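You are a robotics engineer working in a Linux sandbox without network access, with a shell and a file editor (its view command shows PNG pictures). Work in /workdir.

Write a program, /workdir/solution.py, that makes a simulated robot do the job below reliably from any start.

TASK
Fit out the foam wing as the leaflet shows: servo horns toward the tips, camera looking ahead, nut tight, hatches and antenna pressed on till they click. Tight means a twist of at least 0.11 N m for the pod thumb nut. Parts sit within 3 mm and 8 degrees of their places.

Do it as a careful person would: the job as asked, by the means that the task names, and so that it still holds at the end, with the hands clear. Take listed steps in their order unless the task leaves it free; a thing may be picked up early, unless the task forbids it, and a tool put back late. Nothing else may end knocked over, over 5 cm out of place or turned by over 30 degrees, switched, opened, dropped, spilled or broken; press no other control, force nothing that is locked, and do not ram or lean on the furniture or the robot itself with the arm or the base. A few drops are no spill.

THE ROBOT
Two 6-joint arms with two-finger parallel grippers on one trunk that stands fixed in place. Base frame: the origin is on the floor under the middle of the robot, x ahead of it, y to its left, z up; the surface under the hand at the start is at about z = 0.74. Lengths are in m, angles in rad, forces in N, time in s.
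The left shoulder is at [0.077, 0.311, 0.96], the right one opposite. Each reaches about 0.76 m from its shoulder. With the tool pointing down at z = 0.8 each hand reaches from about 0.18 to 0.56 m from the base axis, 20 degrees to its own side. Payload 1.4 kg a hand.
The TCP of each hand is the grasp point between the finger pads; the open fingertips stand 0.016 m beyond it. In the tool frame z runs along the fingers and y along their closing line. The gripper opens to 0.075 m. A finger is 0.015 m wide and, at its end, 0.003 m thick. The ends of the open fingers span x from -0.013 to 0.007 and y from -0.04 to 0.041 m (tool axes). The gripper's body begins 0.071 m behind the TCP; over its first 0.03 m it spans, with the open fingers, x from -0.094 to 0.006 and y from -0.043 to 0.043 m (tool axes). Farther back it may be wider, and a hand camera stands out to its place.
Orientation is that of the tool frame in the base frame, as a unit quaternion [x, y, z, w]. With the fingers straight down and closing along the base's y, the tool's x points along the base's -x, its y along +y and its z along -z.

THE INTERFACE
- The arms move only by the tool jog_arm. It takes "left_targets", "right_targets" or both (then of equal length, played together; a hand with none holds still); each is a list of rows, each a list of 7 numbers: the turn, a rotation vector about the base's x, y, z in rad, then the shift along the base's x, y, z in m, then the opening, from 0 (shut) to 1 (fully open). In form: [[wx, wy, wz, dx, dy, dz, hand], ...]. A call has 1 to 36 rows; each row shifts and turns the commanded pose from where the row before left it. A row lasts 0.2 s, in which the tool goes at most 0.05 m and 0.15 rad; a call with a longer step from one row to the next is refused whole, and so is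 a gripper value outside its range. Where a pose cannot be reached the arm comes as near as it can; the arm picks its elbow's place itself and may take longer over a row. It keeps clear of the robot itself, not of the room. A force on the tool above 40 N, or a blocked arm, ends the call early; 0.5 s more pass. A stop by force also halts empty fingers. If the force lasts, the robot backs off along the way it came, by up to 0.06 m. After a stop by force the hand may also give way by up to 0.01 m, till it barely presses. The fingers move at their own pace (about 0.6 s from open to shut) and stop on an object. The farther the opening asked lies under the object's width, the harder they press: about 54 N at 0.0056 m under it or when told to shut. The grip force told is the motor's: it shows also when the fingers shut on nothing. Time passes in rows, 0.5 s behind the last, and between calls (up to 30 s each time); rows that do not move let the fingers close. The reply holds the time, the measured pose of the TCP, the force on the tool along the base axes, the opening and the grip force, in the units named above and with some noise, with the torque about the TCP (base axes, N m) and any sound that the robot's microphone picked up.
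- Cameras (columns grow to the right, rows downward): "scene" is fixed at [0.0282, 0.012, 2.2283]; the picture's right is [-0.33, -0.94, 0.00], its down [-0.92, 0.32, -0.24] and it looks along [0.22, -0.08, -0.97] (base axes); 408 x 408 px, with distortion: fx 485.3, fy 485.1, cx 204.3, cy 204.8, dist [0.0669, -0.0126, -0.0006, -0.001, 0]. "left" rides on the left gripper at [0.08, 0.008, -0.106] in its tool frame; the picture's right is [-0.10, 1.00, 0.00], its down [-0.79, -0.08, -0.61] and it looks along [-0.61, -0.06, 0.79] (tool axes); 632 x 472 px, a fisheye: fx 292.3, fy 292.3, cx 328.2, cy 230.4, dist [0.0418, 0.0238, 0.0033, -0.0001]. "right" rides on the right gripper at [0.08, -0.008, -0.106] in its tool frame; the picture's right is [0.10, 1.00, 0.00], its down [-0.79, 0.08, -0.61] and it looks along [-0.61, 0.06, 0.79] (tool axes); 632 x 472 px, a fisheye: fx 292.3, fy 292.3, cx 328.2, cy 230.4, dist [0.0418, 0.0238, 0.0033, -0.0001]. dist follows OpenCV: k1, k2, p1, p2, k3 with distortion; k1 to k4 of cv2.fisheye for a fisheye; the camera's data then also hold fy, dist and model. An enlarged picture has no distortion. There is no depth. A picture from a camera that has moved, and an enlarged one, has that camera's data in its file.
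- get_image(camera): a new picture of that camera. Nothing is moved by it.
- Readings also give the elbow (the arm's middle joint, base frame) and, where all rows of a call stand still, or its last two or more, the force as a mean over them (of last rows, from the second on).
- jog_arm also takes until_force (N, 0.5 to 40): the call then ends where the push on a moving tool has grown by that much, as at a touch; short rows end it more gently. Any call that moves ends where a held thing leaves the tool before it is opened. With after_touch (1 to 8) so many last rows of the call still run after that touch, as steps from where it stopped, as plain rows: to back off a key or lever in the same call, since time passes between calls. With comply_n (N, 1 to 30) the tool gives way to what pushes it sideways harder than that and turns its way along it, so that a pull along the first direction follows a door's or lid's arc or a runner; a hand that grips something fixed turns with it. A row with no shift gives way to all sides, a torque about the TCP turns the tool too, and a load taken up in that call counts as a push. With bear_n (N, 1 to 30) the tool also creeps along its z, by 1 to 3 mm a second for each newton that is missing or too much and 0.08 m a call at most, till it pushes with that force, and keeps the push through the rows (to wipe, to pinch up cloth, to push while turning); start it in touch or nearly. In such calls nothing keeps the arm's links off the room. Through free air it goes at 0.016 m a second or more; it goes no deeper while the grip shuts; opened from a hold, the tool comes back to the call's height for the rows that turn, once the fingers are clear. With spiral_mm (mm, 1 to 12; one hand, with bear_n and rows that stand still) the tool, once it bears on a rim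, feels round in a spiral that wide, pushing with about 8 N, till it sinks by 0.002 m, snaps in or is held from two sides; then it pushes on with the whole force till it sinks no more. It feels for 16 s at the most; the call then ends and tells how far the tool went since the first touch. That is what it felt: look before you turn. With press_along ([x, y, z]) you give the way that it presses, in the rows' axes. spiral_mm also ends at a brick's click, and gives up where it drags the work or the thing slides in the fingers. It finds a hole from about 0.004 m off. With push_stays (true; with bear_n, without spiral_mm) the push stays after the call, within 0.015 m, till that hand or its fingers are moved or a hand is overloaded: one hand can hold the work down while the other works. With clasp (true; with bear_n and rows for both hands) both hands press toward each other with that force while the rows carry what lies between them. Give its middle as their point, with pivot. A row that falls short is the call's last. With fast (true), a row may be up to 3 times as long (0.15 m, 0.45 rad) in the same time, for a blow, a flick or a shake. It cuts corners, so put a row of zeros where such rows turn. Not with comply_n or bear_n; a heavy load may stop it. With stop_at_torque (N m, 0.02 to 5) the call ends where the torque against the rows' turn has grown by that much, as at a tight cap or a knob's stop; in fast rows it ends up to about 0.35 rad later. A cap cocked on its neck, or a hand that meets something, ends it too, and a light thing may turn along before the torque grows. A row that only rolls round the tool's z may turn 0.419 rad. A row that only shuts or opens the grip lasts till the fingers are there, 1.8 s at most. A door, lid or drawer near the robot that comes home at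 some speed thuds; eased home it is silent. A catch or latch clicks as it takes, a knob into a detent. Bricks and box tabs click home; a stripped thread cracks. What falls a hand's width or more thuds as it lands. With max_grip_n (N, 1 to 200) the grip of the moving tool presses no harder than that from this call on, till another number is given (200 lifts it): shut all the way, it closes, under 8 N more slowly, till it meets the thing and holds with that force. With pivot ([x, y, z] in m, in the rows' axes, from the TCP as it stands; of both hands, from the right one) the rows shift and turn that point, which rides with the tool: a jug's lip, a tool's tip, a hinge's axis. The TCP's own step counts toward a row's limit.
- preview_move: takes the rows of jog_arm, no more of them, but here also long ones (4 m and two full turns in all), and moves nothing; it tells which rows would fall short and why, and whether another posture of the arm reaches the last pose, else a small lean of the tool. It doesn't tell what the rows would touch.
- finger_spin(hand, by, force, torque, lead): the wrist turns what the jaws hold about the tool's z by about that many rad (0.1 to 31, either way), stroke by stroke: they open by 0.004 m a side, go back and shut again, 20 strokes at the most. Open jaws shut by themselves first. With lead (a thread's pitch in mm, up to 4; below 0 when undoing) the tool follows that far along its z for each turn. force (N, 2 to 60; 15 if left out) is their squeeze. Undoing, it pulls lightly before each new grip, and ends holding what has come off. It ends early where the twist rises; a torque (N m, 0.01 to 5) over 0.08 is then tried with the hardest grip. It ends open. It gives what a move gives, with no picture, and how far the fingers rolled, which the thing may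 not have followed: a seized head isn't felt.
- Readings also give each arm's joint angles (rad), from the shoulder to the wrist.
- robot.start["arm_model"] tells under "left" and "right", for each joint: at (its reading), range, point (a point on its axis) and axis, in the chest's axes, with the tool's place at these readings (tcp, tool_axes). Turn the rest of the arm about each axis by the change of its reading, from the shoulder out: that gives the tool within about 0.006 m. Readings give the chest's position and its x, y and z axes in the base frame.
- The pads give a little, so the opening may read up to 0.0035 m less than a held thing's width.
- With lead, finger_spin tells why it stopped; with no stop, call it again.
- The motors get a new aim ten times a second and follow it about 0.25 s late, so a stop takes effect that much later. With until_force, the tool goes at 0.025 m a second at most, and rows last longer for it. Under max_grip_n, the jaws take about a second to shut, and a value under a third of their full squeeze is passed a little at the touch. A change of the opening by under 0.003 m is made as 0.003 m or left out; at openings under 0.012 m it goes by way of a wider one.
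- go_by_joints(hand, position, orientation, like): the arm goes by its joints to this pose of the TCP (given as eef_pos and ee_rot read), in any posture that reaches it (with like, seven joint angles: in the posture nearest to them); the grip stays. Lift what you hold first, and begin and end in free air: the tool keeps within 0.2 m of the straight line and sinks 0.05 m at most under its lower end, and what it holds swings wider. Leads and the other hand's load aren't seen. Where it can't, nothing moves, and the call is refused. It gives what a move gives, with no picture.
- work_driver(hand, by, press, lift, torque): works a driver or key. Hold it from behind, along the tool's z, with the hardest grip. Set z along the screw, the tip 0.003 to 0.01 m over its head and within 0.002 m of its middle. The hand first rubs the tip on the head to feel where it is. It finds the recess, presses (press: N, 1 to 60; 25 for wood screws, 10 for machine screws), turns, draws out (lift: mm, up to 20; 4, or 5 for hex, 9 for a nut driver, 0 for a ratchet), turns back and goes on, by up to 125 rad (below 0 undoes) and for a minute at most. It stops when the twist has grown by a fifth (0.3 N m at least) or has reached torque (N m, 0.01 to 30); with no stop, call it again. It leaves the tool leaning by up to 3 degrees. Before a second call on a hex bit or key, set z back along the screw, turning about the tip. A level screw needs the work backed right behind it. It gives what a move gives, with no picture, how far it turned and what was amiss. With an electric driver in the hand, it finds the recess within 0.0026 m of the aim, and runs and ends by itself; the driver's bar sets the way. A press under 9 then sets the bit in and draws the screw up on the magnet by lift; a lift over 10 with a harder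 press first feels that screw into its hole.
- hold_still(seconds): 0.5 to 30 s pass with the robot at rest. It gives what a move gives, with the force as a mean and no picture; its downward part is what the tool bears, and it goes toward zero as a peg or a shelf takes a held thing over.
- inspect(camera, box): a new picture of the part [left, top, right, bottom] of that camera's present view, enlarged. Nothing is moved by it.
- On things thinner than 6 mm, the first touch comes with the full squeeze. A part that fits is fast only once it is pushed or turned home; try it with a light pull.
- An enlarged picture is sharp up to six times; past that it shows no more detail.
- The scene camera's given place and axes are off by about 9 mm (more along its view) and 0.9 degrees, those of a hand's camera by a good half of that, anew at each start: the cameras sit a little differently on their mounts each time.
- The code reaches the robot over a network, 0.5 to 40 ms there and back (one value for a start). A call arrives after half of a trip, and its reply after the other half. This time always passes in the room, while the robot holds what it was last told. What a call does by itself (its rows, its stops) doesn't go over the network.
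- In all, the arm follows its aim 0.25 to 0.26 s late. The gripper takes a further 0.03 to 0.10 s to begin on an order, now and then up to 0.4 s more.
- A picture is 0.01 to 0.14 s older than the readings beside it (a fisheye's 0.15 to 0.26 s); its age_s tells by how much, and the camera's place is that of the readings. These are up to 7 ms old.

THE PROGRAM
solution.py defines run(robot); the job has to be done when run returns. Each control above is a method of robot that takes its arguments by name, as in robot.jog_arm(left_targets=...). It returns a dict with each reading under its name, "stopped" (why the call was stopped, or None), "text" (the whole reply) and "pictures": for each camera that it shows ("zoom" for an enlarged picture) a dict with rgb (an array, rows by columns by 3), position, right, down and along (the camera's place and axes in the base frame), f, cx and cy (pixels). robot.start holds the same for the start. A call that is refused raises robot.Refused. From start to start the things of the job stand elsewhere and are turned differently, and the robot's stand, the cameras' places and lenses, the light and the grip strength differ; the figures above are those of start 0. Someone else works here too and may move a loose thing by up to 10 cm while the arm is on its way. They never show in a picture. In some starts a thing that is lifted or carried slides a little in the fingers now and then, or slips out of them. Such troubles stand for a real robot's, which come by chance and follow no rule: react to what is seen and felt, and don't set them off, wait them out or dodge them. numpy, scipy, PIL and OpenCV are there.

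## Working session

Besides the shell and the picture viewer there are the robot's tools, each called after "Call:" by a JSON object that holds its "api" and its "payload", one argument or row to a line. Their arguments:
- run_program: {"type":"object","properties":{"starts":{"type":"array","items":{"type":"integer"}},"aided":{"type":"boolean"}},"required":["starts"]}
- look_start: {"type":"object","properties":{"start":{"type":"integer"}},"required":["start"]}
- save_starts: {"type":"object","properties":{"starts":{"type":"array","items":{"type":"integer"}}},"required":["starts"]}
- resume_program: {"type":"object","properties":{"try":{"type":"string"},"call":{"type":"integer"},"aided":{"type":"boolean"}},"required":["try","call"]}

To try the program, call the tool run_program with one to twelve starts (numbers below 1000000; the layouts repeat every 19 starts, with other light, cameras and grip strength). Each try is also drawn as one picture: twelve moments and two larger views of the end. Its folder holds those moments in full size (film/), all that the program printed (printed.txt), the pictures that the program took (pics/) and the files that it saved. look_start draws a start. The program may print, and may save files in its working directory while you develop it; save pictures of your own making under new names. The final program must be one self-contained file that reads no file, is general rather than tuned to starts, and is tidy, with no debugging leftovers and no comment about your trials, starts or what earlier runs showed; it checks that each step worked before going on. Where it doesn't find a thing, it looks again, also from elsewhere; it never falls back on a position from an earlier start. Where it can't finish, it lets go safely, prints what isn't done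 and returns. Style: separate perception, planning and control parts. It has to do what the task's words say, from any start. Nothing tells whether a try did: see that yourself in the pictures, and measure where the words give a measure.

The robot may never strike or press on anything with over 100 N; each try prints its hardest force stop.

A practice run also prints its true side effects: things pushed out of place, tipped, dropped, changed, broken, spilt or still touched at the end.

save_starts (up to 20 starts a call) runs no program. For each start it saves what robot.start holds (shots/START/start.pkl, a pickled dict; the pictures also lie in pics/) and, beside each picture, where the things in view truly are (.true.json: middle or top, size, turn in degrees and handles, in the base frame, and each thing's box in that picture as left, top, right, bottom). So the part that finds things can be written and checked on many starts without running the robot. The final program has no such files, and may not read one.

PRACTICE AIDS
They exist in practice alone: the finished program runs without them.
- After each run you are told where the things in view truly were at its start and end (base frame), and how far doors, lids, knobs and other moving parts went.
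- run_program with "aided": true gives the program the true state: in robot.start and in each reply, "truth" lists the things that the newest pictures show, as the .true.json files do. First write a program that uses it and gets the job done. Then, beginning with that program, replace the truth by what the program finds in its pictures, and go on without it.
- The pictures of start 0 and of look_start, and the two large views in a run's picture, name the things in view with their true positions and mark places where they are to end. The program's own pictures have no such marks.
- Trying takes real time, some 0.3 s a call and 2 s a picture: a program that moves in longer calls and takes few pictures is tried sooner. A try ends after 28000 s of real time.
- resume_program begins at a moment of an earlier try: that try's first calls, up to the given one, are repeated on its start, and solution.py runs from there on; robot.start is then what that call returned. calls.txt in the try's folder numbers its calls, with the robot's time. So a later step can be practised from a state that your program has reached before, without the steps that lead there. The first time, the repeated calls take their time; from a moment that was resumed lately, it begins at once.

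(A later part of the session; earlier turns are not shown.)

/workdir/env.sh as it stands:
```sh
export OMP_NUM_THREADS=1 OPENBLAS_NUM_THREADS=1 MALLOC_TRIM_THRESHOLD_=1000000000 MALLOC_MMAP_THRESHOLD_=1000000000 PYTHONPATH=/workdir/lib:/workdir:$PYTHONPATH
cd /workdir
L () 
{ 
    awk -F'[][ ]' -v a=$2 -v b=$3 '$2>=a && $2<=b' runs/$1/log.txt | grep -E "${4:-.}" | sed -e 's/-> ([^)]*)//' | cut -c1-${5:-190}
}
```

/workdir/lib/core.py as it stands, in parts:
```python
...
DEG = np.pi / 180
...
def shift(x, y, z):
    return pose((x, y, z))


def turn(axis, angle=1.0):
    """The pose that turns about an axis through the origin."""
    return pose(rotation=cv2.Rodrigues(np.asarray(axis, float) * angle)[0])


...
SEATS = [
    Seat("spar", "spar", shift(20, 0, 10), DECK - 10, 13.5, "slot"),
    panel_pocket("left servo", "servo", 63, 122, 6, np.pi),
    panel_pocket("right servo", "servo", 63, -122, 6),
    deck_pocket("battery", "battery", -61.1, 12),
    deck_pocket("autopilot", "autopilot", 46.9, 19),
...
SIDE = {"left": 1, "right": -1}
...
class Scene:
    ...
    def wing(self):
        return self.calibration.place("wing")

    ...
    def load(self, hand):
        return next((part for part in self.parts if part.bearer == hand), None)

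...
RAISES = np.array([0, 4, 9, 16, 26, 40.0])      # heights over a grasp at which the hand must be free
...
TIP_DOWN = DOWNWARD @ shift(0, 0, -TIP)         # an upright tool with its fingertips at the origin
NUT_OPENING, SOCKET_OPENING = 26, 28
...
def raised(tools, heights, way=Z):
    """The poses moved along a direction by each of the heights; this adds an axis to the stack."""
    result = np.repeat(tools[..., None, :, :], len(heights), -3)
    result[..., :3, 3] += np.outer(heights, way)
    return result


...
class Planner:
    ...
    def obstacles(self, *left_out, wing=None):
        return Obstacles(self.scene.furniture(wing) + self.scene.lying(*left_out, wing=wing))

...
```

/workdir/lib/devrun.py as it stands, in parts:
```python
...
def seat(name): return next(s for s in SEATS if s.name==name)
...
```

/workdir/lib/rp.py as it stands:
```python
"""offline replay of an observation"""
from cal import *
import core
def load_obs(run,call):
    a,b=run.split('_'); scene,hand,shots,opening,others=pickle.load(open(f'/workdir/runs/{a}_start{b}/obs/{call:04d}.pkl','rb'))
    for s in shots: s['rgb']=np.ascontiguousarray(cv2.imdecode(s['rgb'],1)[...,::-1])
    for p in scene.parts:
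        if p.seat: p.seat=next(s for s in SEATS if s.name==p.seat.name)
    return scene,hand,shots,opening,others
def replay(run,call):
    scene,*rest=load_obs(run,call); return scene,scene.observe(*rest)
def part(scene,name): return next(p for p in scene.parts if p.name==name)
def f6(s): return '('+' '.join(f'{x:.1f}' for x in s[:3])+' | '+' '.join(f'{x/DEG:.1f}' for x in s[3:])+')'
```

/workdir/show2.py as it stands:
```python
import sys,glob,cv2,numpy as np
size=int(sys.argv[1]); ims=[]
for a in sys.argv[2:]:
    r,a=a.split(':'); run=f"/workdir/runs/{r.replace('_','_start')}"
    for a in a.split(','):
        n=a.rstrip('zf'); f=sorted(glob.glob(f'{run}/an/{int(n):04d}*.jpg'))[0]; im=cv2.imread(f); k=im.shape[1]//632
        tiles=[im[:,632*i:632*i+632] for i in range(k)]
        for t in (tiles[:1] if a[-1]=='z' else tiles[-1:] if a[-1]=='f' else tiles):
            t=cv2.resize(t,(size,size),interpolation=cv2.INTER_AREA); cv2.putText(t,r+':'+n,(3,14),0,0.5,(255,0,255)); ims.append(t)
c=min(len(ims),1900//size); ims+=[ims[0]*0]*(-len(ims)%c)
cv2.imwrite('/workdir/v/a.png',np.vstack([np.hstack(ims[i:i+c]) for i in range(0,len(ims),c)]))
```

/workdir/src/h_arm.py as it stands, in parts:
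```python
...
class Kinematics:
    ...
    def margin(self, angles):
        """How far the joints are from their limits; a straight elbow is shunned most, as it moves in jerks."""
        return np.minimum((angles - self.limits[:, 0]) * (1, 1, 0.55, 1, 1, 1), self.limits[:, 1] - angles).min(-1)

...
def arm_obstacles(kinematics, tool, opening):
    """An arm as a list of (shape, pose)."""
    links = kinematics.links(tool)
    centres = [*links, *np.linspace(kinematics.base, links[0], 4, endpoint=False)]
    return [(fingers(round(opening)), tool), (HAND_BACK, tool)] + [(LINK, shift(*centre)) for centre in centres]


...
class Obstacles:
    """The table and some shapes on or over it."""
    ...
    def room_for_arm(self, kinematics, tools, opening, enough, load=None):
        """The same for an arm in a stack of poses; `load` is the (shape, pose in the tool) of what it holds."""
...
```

View /workdir/v/a.png

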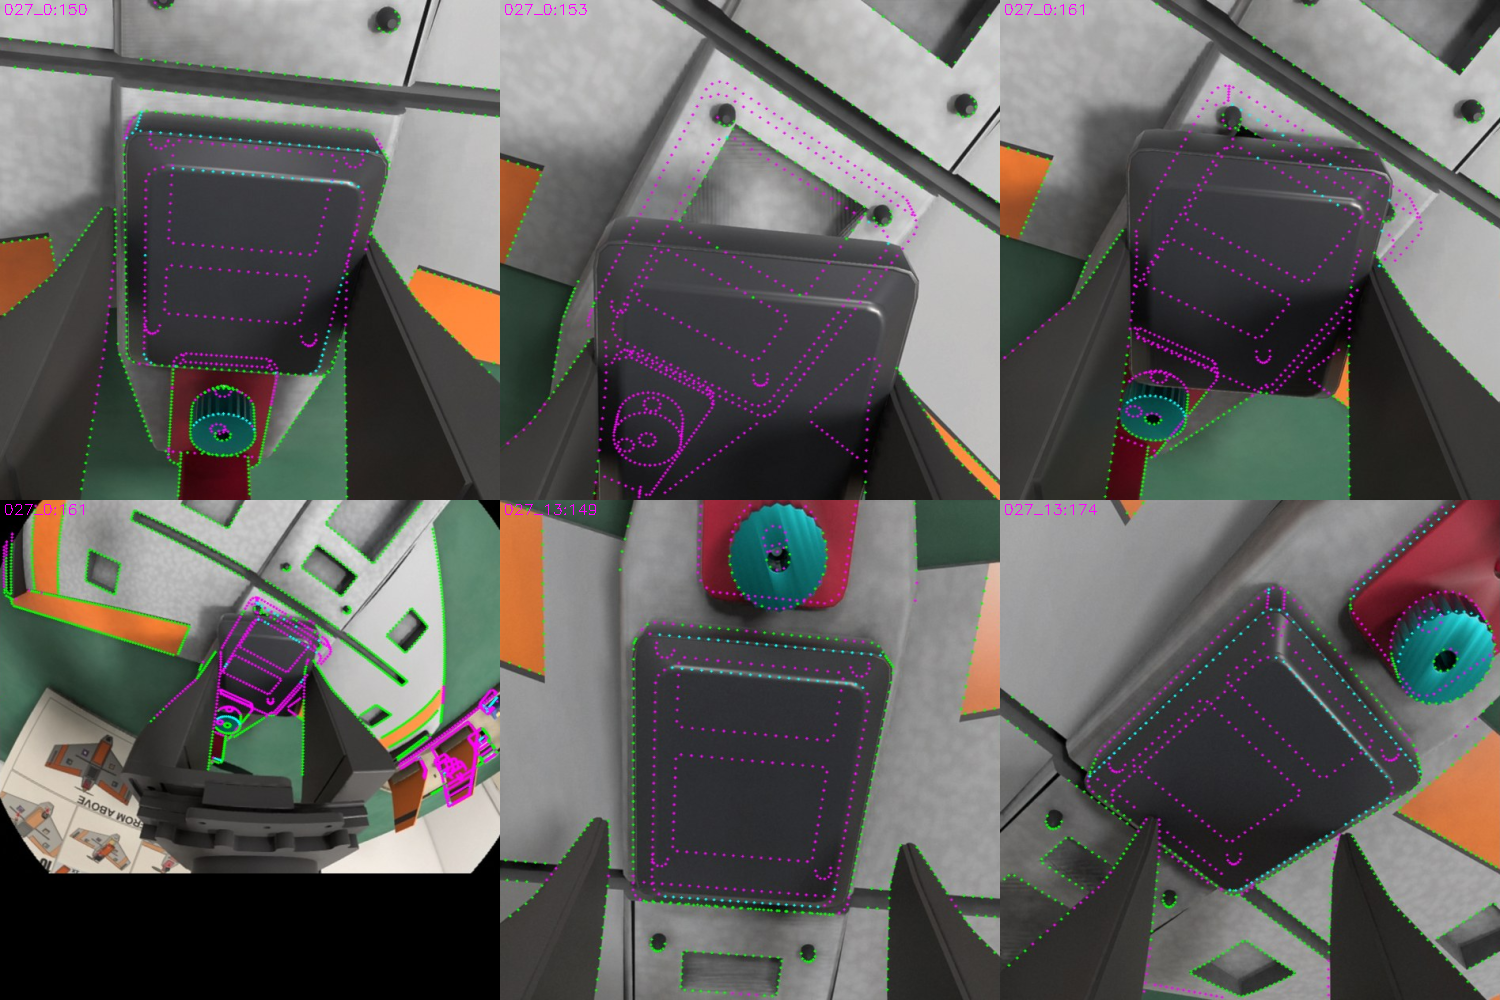

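```bash
cd /workdir; source env.sh; L 027_start8 10 111 'search|look|SEAT|plan|watch|locate' 175 | head -50; L 027_start8 94 111 'R [0-9]+r' 150; sed -n '/def route/,$p' src/i_plan.py
```

```text
[11 18s] look L wing (2.7 -3.0 3.2 | -0.8 -0.0 0.2)
[11 18s] search 16s servo:0.73 servo:0.71 batte:0.74 autop:0.73 recei:0.80 motor:0.73 trans:0.70 satel:0.72 pod:0.84 camer:0.62 fin:0.70 fin:0.81
[15 30s] look R wing (-8.0 7.0 0.8 | 3.4 -1.1 1.6)
[19 36s] look R wing (1.8 -1.9 1.2 | -0.0 -0.4 -0.3)
[19 36s] search 16s spar:0.91 nut:0.00 tail :0.48 nose :0.79 anten:0.61*
[23 49s] look R NO WING (1.9 0.8 0.2 | -0.2 -0.0 0.2)
[23 49s] search 1s spar:0.91 nut:0.66 tail :0.68 nose :0.79 anten:0.61*
[25 56s] look R wing (-4.1 -1.0 -3.0 | -0.2 0.6 0.1)
[33 64s] look R NO WING (0.4 0.2 0.3 | 0.0 -0.1 -0.0)
[33 64s] plan 6.2s right fin table inf
[33 64s] plan 2.7s right fin table inf
[37 75s] look R wing (-0.3 0.8 0.3 | -0.0 -0.0 0.1)
[46 84s] look R NO WING (0.3 0.0 0.2 | 0.0 -0.1 -0.0)
[46 84s] plan 2.9s right fin table inf
[46 84s] plan 3.1s right fin table inf
[51 103s] look L wing (-3.1 1.2 -3.2 | 0.6 0.6 -0.5)
[59 111s] look L NO WING (0.2 -0.2 0.2 | -0.0 -0.0 0.0)
[59 111s] plan 5.3s right fin left fin 8.9 left tilt 15 head -11 open 13 short 0.0 > left tilt 15 head 1 open 12 short 0.0 tip (18.9 0.0 61.4) w 4.0
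[59 111s] plan 4.8s right fin left fin 8.9 left tilt 15 head -11 open 13 short 0.0 > left tilt 15 head 1 open 12 short 0.0 tip (18.9 0.0 61.4) w 4.0
[62 123s] look L wing (0.8 -1.3 3.2 | -0.2 -0.1 0.2)
[62 123s] locate 3.1s fin True 0.54 (0.0 -0.0 -0.0 | 0.0 -0.0 0.1) up 1.00 oriented True
[70 134s] look L wing (-0.2 -1.4 0.0 | -0.1 0.1 -0.2) load 0.79 (0.2 -0.0 0.2 | 0.1 -0.0 -0.3) rel (1.4 -1.3 40.8 | -0.3 -0.7 -0.1) TRUE (87.0 200.0 86.0) yaw 0 tilt 1 z [46, 
[73 137s] look L wing (0.2 -0.6 -0.2 | 0.1 -0.0 -0.1) load 0.78 (0.1 -0.0 0.1 | -0.0 -0.1 0.0) rel (-2.6 -4.4 26.1 | -0.0 2.5 -0.1) TRUE (85.0 198.0 71.0) yaw 0 tilt 3 z [30, 
[83 153s] look R wing (-2.3 -4.1 -0.4 | -0.0 0.2 -0.3)
[91 163s] look R wing (-2.9 -0.9 0.6 | -0.1 -0.3 0.3)
[91 163s] plan 0.1s right fin right fin 3.7 right tilt 60 head -0 open 13 short 0.0 > right tilt 60 head -0 open 12 short 0.0 tip (22.9 0.0 48.8) w 4.0
[91 163s] plan 3.1s right fin table inf
[94 168s] look R wing (-0.8 0.6 -2.9 | -0.1 0.4 0.3)
[94 168s] SEAT left fin True out -2.5 0.78 (-0.4 -0.7 -2.8 | -3.9 0.3 -0.2) TRUE (86.0 203.1 42.0) yaw 0 tilt 4 z [3, 81]
[104 181s] look R NO WING (0.2 -0.2 2.0 | 0.2 -0.3 -0.1) load 0.34 (0.0 0.0 -0.0 | 0.0 0.0 0.0) rel (-1.5 0.5 44.3 | 0.2 0.2 -0.2) TRUE (86.0 201.1 91.0) yaw 0 tilt 1 z [52, 1
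[107 190s] look R NO WING (0.0 -0.0 0.1 | 0.0 -0.0 -0.0) load 0.37 (0.0 0.0 -0.0 | 0.0 0.0 0.0)  
[110 203s] look R NO WING (0.0 -0.0 0.0 | 0.0 -0.0 -0.0) load 0.05 (0.0 0.0 -0.0 | 0.0 0.0 0.0)  
[95 173s] R 2r (18.6 0.3 -34.6)  F (-0.5 -3.4 1.2) w12.8    
[96 174s] R 2r (1.6 -1.7 -9.8)  F (1.0 0.6 0.2) w12.8    
[97 175s] R 3r (-1.8 -1.1 -8.9)  F (1.1 1.0 0.7) w12.8    
[98 176s] R 1r (-0.8 1.2 1.5)  F (0.1 -0.7 0.5) w12.8    
[99 176s] R 1r (-0.2 0.9 1.5)  F (-0.4 -0.8 0.9) w12.8    
[100 178s] R 1r (0.0 0.0 0.0)  F (0.3 -1.1 0.8) w3.1    
[101 179s] R 3r (0.1 0.1 44.9)  F (0.0 -0.6 -1.1) w3.1  rel (-1.7 0.6 33.2 | -3.3 0.6 -0.3)  
[102 181s] R 11r (-19.3 -404.4 -2.9)  F (0.6 0.9 -2.3) w3.1  rel (-2.0 0.5 42.4 | 0.0 0.5 -0.1)  
[105 190s] R 10r (-112.2 175.4 120.6)  F (-0.3 -0.7 -1.4) w3.1    
[108 203s] R 13r (18.3 61.5 -6.2)  F (2.8 -2.8 -1.8) w11.7    the right upper arm leant on something, up to 7 N
[111 217s] R 24r (24.8 -77.3 0.3)  F (-0.9 -0.1 -1.3) w3.1    the right upper arm leant on something, up to 12 N
    def route(self, hand, start, goal, opening, others):
        """Poses that lead a hand and its load from start to goal clear of everything, or None."""
        kinematics, part = self.calibration.kinematics[hand], self.scene.load(hand)
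        obstacles, load = self.obstacles().plus(others), part and (part.kind.shape, part.frame)
        ends = kinematics.angles(np.array([start, goal]))
        choices = [ends[:0]]
        for level in (TABLE + 110, TABLE + 160, TABLE + 220):
            lifted = np.array([shift(0, 0, max(level - end[2, 3], 0)) @ end for end in (start, goal)])
            choices.append(np.clip(kinematics.angles(lifted), *(kinematics.limits + (0.08, -0.08)).T))
        hub = kinematics.angles(shift(*kinematics.base + (340, 0, 0)) @ DOWNWARD)
        hubs = np.where([True, False, False, False, False, True], ends, hub)
        choices += [np.array([choices[2][0], *hubs, choices[2][1]]), hubs]
        best = (-np.inf, None)
        for vias in choices:
            corners = np.vstack([ends[0], vias, ends[1]])
            angles = np.vstack([corners[:1]] + [np.linspace(a, b, math.ceil(np.abs(b - a).max() / 0.05) + 1)[1:]
                                                for a, b in zip(corners, corners[1:])])
            tools = kinematics.tool(angles)
            room = obstacles.room_for_arm(kinematics, tools, opening, CRUISE_ROOM, load)
            along = np.r_[0, np.cumsum(np.linalg.norm(np.diff(tools[:, :3, 3], axis=0), axis=1))]
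            needed = np.minimum(min(room[0], 0.6 * room[0]) + 0.15 * along, 0.6 * room[-1] + 0.15 * (along[-1] - along))
            spare = (room - np.minimum(needed, CRUISE_ROOM - 1)).min()
            if spare >= 0:
                return np.array([*tools[1:-1], goal])
            if room.min() >= min(room[0], room[-1], 6) and spare > best[0]:
                best = spare, np.array([*tools[1:-1], goal])
        return best[1]

    def viewpoint(self, hand, target, distance, others, used=(), along=-Z):
        """A pose from which the hand's camera sees a point, about along the given direction and unlike
        the views used so far."""
        kinematics, mount = self.calibration.kinematics[hand], self.calibration.mounts[hand]
        bearing = math.atan2(*(target - kinematics.base)[1::-1])
        tools, costs = [], []
        for swing, pitch, slant in itertools.product(np.arange(-125, 126, 25), (-80, -60, -40, -20, 0, 15), (20, 40)):
            rotation = (turn(Z, bearing + swing * DEG) @ turn(Y, pitch * DEG) @ DOWNWARD)[:3, :3]
            sight = rotation @ (-math.sin(slant * DEG), 0, math.cos(slant * DEG))
            tools.append(pose(target - distance * sight - rotation @ mount[:3, 3], rotation))
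            alike = max((math.exp(-(np.linalg.norm(sight - other) / 0.45) ** 2) for other in used), default=0)
            costs.append(4 * (1 - sight @ along) + abs(swing) / 250 + abs(pitch) / 100 + 3 * alike)
        tools, part = np.array(tools), self.scene.load(hand)
        room = self.obstacles().plus(others).room_for_arm(kinematics, tools, FULL_OPENING, CRUISE_ROOM,
                                                          part and (part.kind.shape, part.frame))
        costs = np.where((self.calibration.margin(hand, tools) > 0.1) & (room >= CRUISE_ROOM), costs, np.inf)
        return (costs.min(), tools[costs.argmin()]) if np.isfinite(costs.min()) else (np.inf, None)

    def parking(self, hand):
        """Where a hand waits, out of the other's way."""
        return shift(*self.calibration.kinematics[hand].base) @ turn(Z, SIDE[hand] * 45 * DEG) @ shift(290, 0, 0) @ DOWNWARD
```

```bash
cd /workdir; source env.sh; L 027_start8 23 60 '^\S+ \S+ [LR] ' 120 | awk 'NR<=9'; echo; L 027_start15 0 200 'NOTE|SEAT|plan|watch|NO WING' 175; echo; L 027_start1 118 131 '^\S+ \S+ [LR] ' 150 | tail -4
```

```text
[24 56s] R 15r (74.6 342.2 -117.5)  F (-0.7 0.0 0.2) w75.0    
[26 57s] R 2r (4.9 0.5 -29.3)  F (-0.4 -0.6 0.0) w75.0    
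[27 58s] R 2r (1.1 0.4 -9.2)  F (-0.1 0.2 -0.6) w75.0    
[28 59s] R 2r (-1.5 0.2 -7.7)  F (0.4 -0.5 0.7) w75.0    
[29 60s] R 1r (0.0 0.0 0.0)  F (0.5 0.4 0.2) w60.7    
[30 62s] R 15r (-142.7 -3.4 0.9)  F (2.4 0.7 0.3) w59.4    stopped in row 4 (right hand): the held thing left the tool; 
[31 62s] R 1r (0.0 0.0 0.0)  F (0.1 0.4 -0.1) w75.0    
[32 64s] R 3r (0.1 0.1 44.9)  F (-0.6 0.8 -0.5) w75.0    
[34 73s] R 1r (0.0 0.0 0.0)  F (0.3 0.2 -0.4) w75.0    

[4 4s] look L NO WING (0.0 0.0 0.0 | 0.0 0.0 0.0)
[31 64s] look L NO WING (0.2 -0.2 0.1 | -0.1 -0.1 0.0)
[31 64s] plan 6.0s right fin table inf
[31 64s] plan 4.6s right fin table inf
[31 64s] NOTE right fin: there is no way to bring the fin to its place
[46 88s] look L NO WING (0.1 0.2 0.0 | -0.1 -0.0 0.0)
[46 88s] plan 3.3s right fin right fin 5.6 left tilt 60 head 12 open 13 short 0.0 > left tilt 60 head -0 open 12 short 0.0 tip (22.7 0.0 67.5) w 4.0
[46 88s] plan 6.8s right fin right fin 5.6 left tilt 60 head 12 open 13 short 0.0 > left tilt 60 head -0 open 12 short 0.0 tip (22.7 0.0 67.5) w 4.0
[70 127s] SEAT right fin True out 2.6 0.77 (0.5 0.1 1.9 | -0.4 -0.8 -0.8) TRUE (86.5 -201.5 42.0) yaw -1 tilt 0 z [3, 81]
[74 136s] SEAT right fin True out -1.5 0.69 (0.5 0.2 -2.4 | 0.1 -1.3 -0.6) TRUE (86.5 -201.5 42.0) yaw -1 tilt 0 z [3, 81]
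[88 156s] look L NO WING (0.1 0.1 -0.1 | -0.0 -0.1 0.0)
[88 156s] plan 0.1s left fin left fin 1.6 left tilt 15 head 12 open 13 short 0.0 > left tilt 15 head 1 open 12 short 0.0 tip (18.9 0.0 61.4) w 4.0
[91 164s] look L NO WING (0.7 0.2 2.0 | -0.2 -0.0 0.3)
[113 188s] SEAT left fin True out -2.3 0.74 (-0.2 -0.3 -3.0 | -0.8 -0.9 -0.5) TRUE (85.5 202.6 42.0) yaw 0 tilt 0 z [3, 81]
[123 200s] plan 7.3s camera table 4.1 left tilt 0 head 12 open 32 short 0.0 > left tilt 0 head 68 open 27 short 0.0 tip (1.5 0.0 9.8) w 23.0
[126 211s] plan 9.8s camera table 4.9 left tilt 0 head 15 open 32 short 0.0 > left tilt 0 head 68 open 27 short 0.0 tip (1.5 0.0 16.2) w 23.0
[145 252s] plan 2.1s camera camera 1.2 left tilt 15 head 68 open 32 short 0.0 > left tilt 15 head 1 open 27 short 6.0 tip (0.2 0.0 14.2) w 23.0
[169 283s] SEAT camera True out -0.5 0.74 (0.5 -0.3 -0.6 | -0.2 0.2 0.8) TRUE (-127.0 0.0 32.0) yaw 1 tilt 0 z [19, 46]

[126 245s] R 3r (1.3 0.7 -3.5)  F (-2.0 -0.7 -0.7) w16.0  rel (-1.3 -0.2 6.0 | 0.0 -0.0 0.4)  
[127 247s] R 8r (0.0 0.0 0.0)  F (-1.4 0.5 23.0) w16.0  rel (0.8 -0.2 0.6 | 0.1 -0.2 0.2) {'bear_n': 30} heard: snap
[128 249s] R 1r (0.0 0.0 0.0)  F (-0.3 -0.7 -1.0) w22.1    
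[129 250s] R 4r (-0.6 0.3 45.1)  F (0.2 1.3 -1.1) w22.1    
```

```bash
cd /workdir; source env.sh; python3 show2.py 500 027_8:25f,33f,46f,59f,94f,94z >/dev/null; echo ok
```

```text
ok
```

View /workdir/v/a.png

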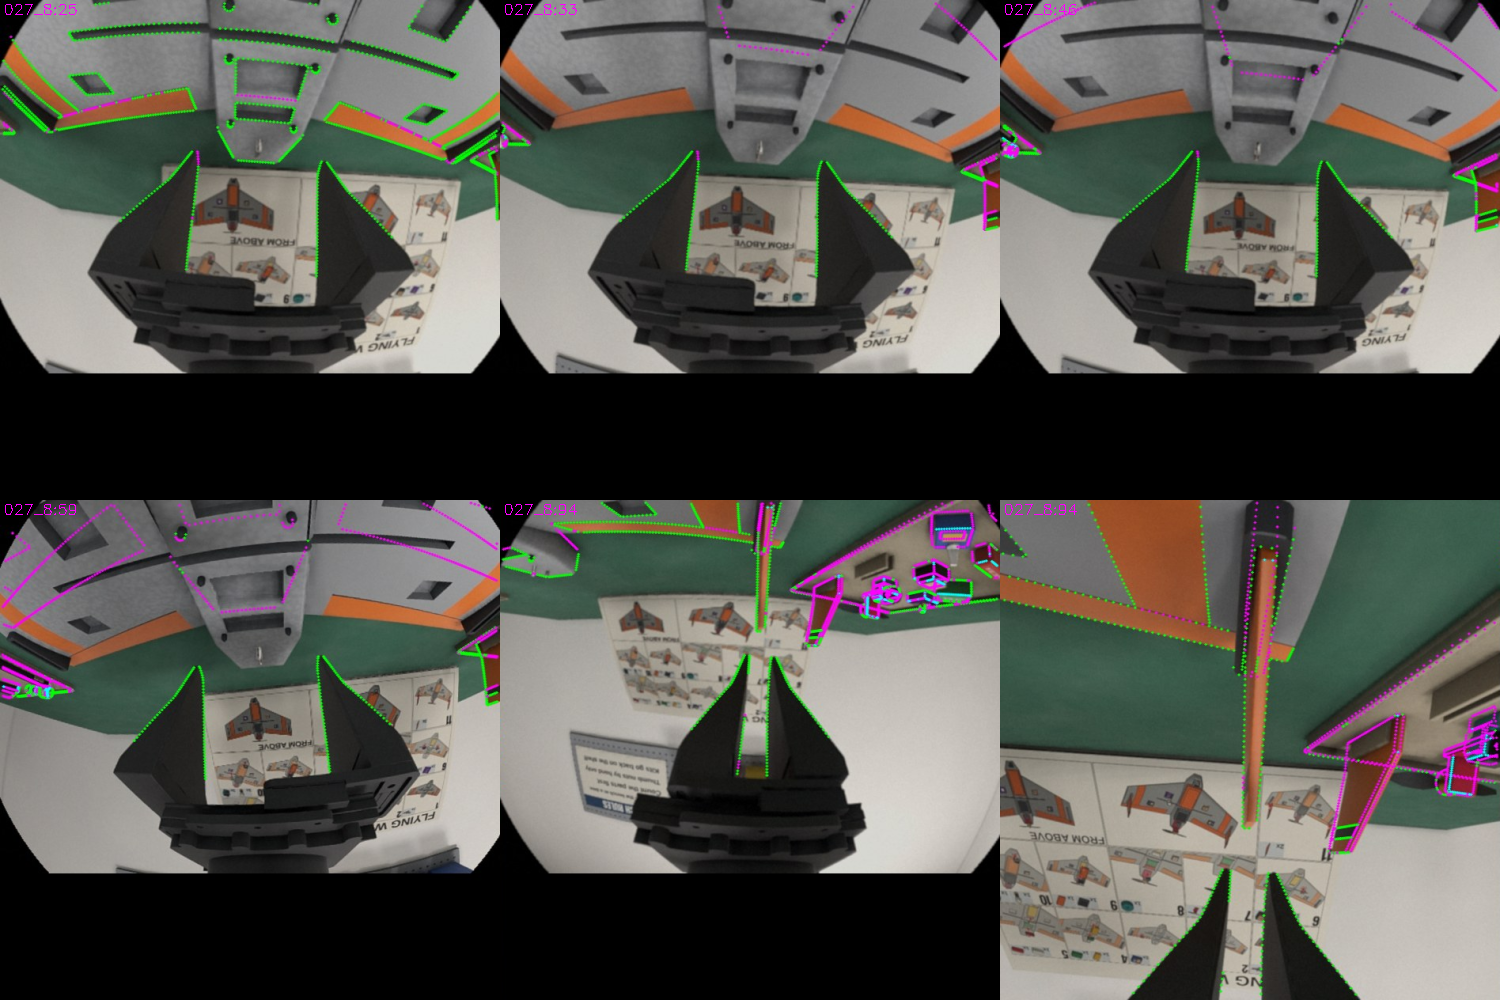

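```bash
cd /workdir; source env.sh
cat > t9.py <<'E'
from rp import *
import glob
job=pickle.load(open(glob.glob('runs/027_start0/cp/0123*')[0],'rb')); pl=job.planner; sc=job.scene
for p in sc.parts:
    if p.seat: p.seat=next(s for s in SEATS if s.name==p.seat.name)
stroke=pl.stroke('right',4); hand='left'; print(len(stroke))
swept = sum((arm_obstacles(pl.calibration.kinematics['right'], tool, NUT_OPENING) for tool in [*stroke[::5], stroke[-1]]), [])
ways = list(itertools.product((54, 79), range(-60, 61, 30), (0, np.pi)))
tools = np.array([sc.wing @ shift(x, SIDE[hand] * 202, 16) @ turn(Y, lean * DEG) @ turn(Z, flip) @ TIP_DOWN for x, lean, flip in ways])
k=pl.calibration.kinematics[hand]
m=pl.calibration.margin(hand, raised(tools, RAISES[[0, -1]])).min(-1)
room=pl.obstacles().room_for_arm(k, shift(0,0,2)@tools, 28, 7); d=Obstacles(swept).room_for_arm(k, shift(0,0,30)@tools, 28, 40)
for w,a,b,c in zip(ways,m,room,d):
    if a>0: print(w,'%.2f %.1f %.1f'%(a,b,c))
E
python3 t9.py; grep -n "def arm_obstacles" -B2 -A16 src/h_arm.py;  grep -n "def hand_spheres" -A22 src/h_arm.py; grep -n "class Obstacles" -A45 src/h_arm.py
```

```text
42
(54, -60, 0) 0.65 -22.2 5.8
(54, -30, 0) 0.81 0.0 -11.9
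(54, 0, 0) 0.40 2.0 -10.4
(79, -60, 0) 0.73 -22.2 -1.4
(79, -30, 0) 0.75 2.2 -17.0
(79, 0, 0) 0.28 4.1 -8.4
109-
110-
111:def arm_obstacles(kinematics, tool, opening):
112-    """An arm as a list of (shape, pose)."""
113-    links = kinematics.links(tool)
114-    centres = [*links, *np.linspace(kinematics.base, links[0], 4, endpoint=False)]
115-    return [(fingers(round(opening)), tool), (HAND_BACK, tool)] + [(LINK, shift(*centre)) for centre in centres]
116-
117-
118-HAND_BACK = Shape([box(-82, -6, -38, 38, -200, -101, "black"), box(-6, 112, -24, 24, -150, -92, "black")], spacing=1000)
119-LINK = Shape([lathe([(44, -72), (75, -31), (75, 31), (44, 72)], "black", sides=8)], spacing=1000)
120-
121-
122-class Obstacles:
123-    """The table and some shapes on or over it."""
124-
125-    def __init__(self, things):
126-        self.things = list(things)
127-
94:def hand_spheres(opening):
95-    """Rows of (x, y, z, radius) in the tool's frame that cover the fingers, the gripper and its camera."""
96-    sections, rows = np.array(FINGER_SECTIONS)[::-1].T, []
97-    for z in (16, 14.5, 12, 9, 5, 0, -5, -12, -20, -30, -42, -55):
98-        back, inner, outer = (np.interp(z, sections[0], column) for column in sections[1:])
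99-        for x in np.linspace(back, 4 if z == TIP else 5.6, math.ceil((5.6 - back) / (3.5 if z >= 5 else 9)) + 1):
100-            rows += [(x, sign * (opening / 2 + y), z, 0) for y in (inner, outer) for sign in (1, -1)]
101-    rows += [(x, y, -82, 22) for x in (-78, -44, -10) for y in (-44, -15, 15, 44)]
102-    rows += [(-44, 0, z, 42) for z in (-125, -160)] + [(88, 0, -116, 30), (45, 0, -128, 22), (10, 0, -135, 22)]
103-    return np.array(rows)
104-
105-
106-def carried(tools, points):
107-    """Points of the tool's frame in the base frame, for a stack of poses."""
108-    return points @ np.swapaxes(tools[..., :3, :3], -1, -2) + tools[..., None, :3, 3]
109-
110-
111-def arm_obstacles(kinematics, tool, opening):
112-    """An arm as a list of (shape, pose)."""
113-    links = kinematics.links(tool)
114-    centres = [*links, *np.linspace(kinematics.base, links[0], 4, endpoint=False)]
115-    return [(fingers(round(opening)), tool), (HAND_BACK, tool)] + [(LINK, shift(*centre)) for centre in centres]
116-
122:class Obstacles:
123-    """The table and some shapes on or over it."""
124-
125-    def __init__(self, things):
126-        self.things = list(things)
127-
128-    def plus(self, things):
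129-        return Obstacles(self.things + list(things))
130-
131-    def room(self, centres, radii, enough):
132-        """For each set of spheres in a stack, the least gap to anything, up to `enough`."""
133-        points, radii = centres.reshape(-1, 3), np.broadcast_to(radii, centres.shape[:-1]).ravel()
134-        room = np.minimum(points[:, 2] - radii - TABLE, enough)
135-        low, high = points - (radii + enough)[:, None], points + (radii + enough)[:, None]
136-        lowest, highest = low.min(0), high.max(0)
137-        for shape, frame in self.things:
138-            corners = apply(frame, shape.corners)
139-            if np.any(corners.min(0) > highest) or np.any(corners.max(0) < lowest):
140-                continue
141-            near = np.flatnonzero(low[:, 2] < corners[:, 2].max())
142-            near = near[np.all((low[near] < corners.max(0)) & (high[near] > corners.min(0)), 1)]
143-            local = apply(inv(frame), points[near])
144-            for solid in shape.solids:
145-                outside = np.maximum(solid.low - local, local - solid.high).max(1)
146-                close = np.flatnonzero(outside - radii[near] < room[near])
147-                distance = np.maximum((local[close] @ solid.normals.T - solid.offsets).max(1), outside[close])
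148-                room[near[close]] = np.minimum(room[near[close]], distance - radii[near[close]])
149-        return room.reshape(centres.shape[:-1]).min(-1)
150-
151-    def room_for_arm(self, kinematics, tools, opening, enough, load=None):
152-        """The same for an arm in a stack of poses; `load` is the (shape, pose in the tool) of what it holds."""
153-        spheres = hand_spheres(round(opening, 1))
154-        if load:
155-            spheres = np.vstack([spheres, np.pad(apply(load[1], load[0].skin), ((0, 0), (0, 1)))])
156-        centres = np.concatenate([carried(tools, spheres[:, :3]), kinematics.links(tools)], -2)
157-        return self.room(centres, np.r_[spheres[:, 3], [LINK_RADIUS] * 6], enough)
158-
159-
```

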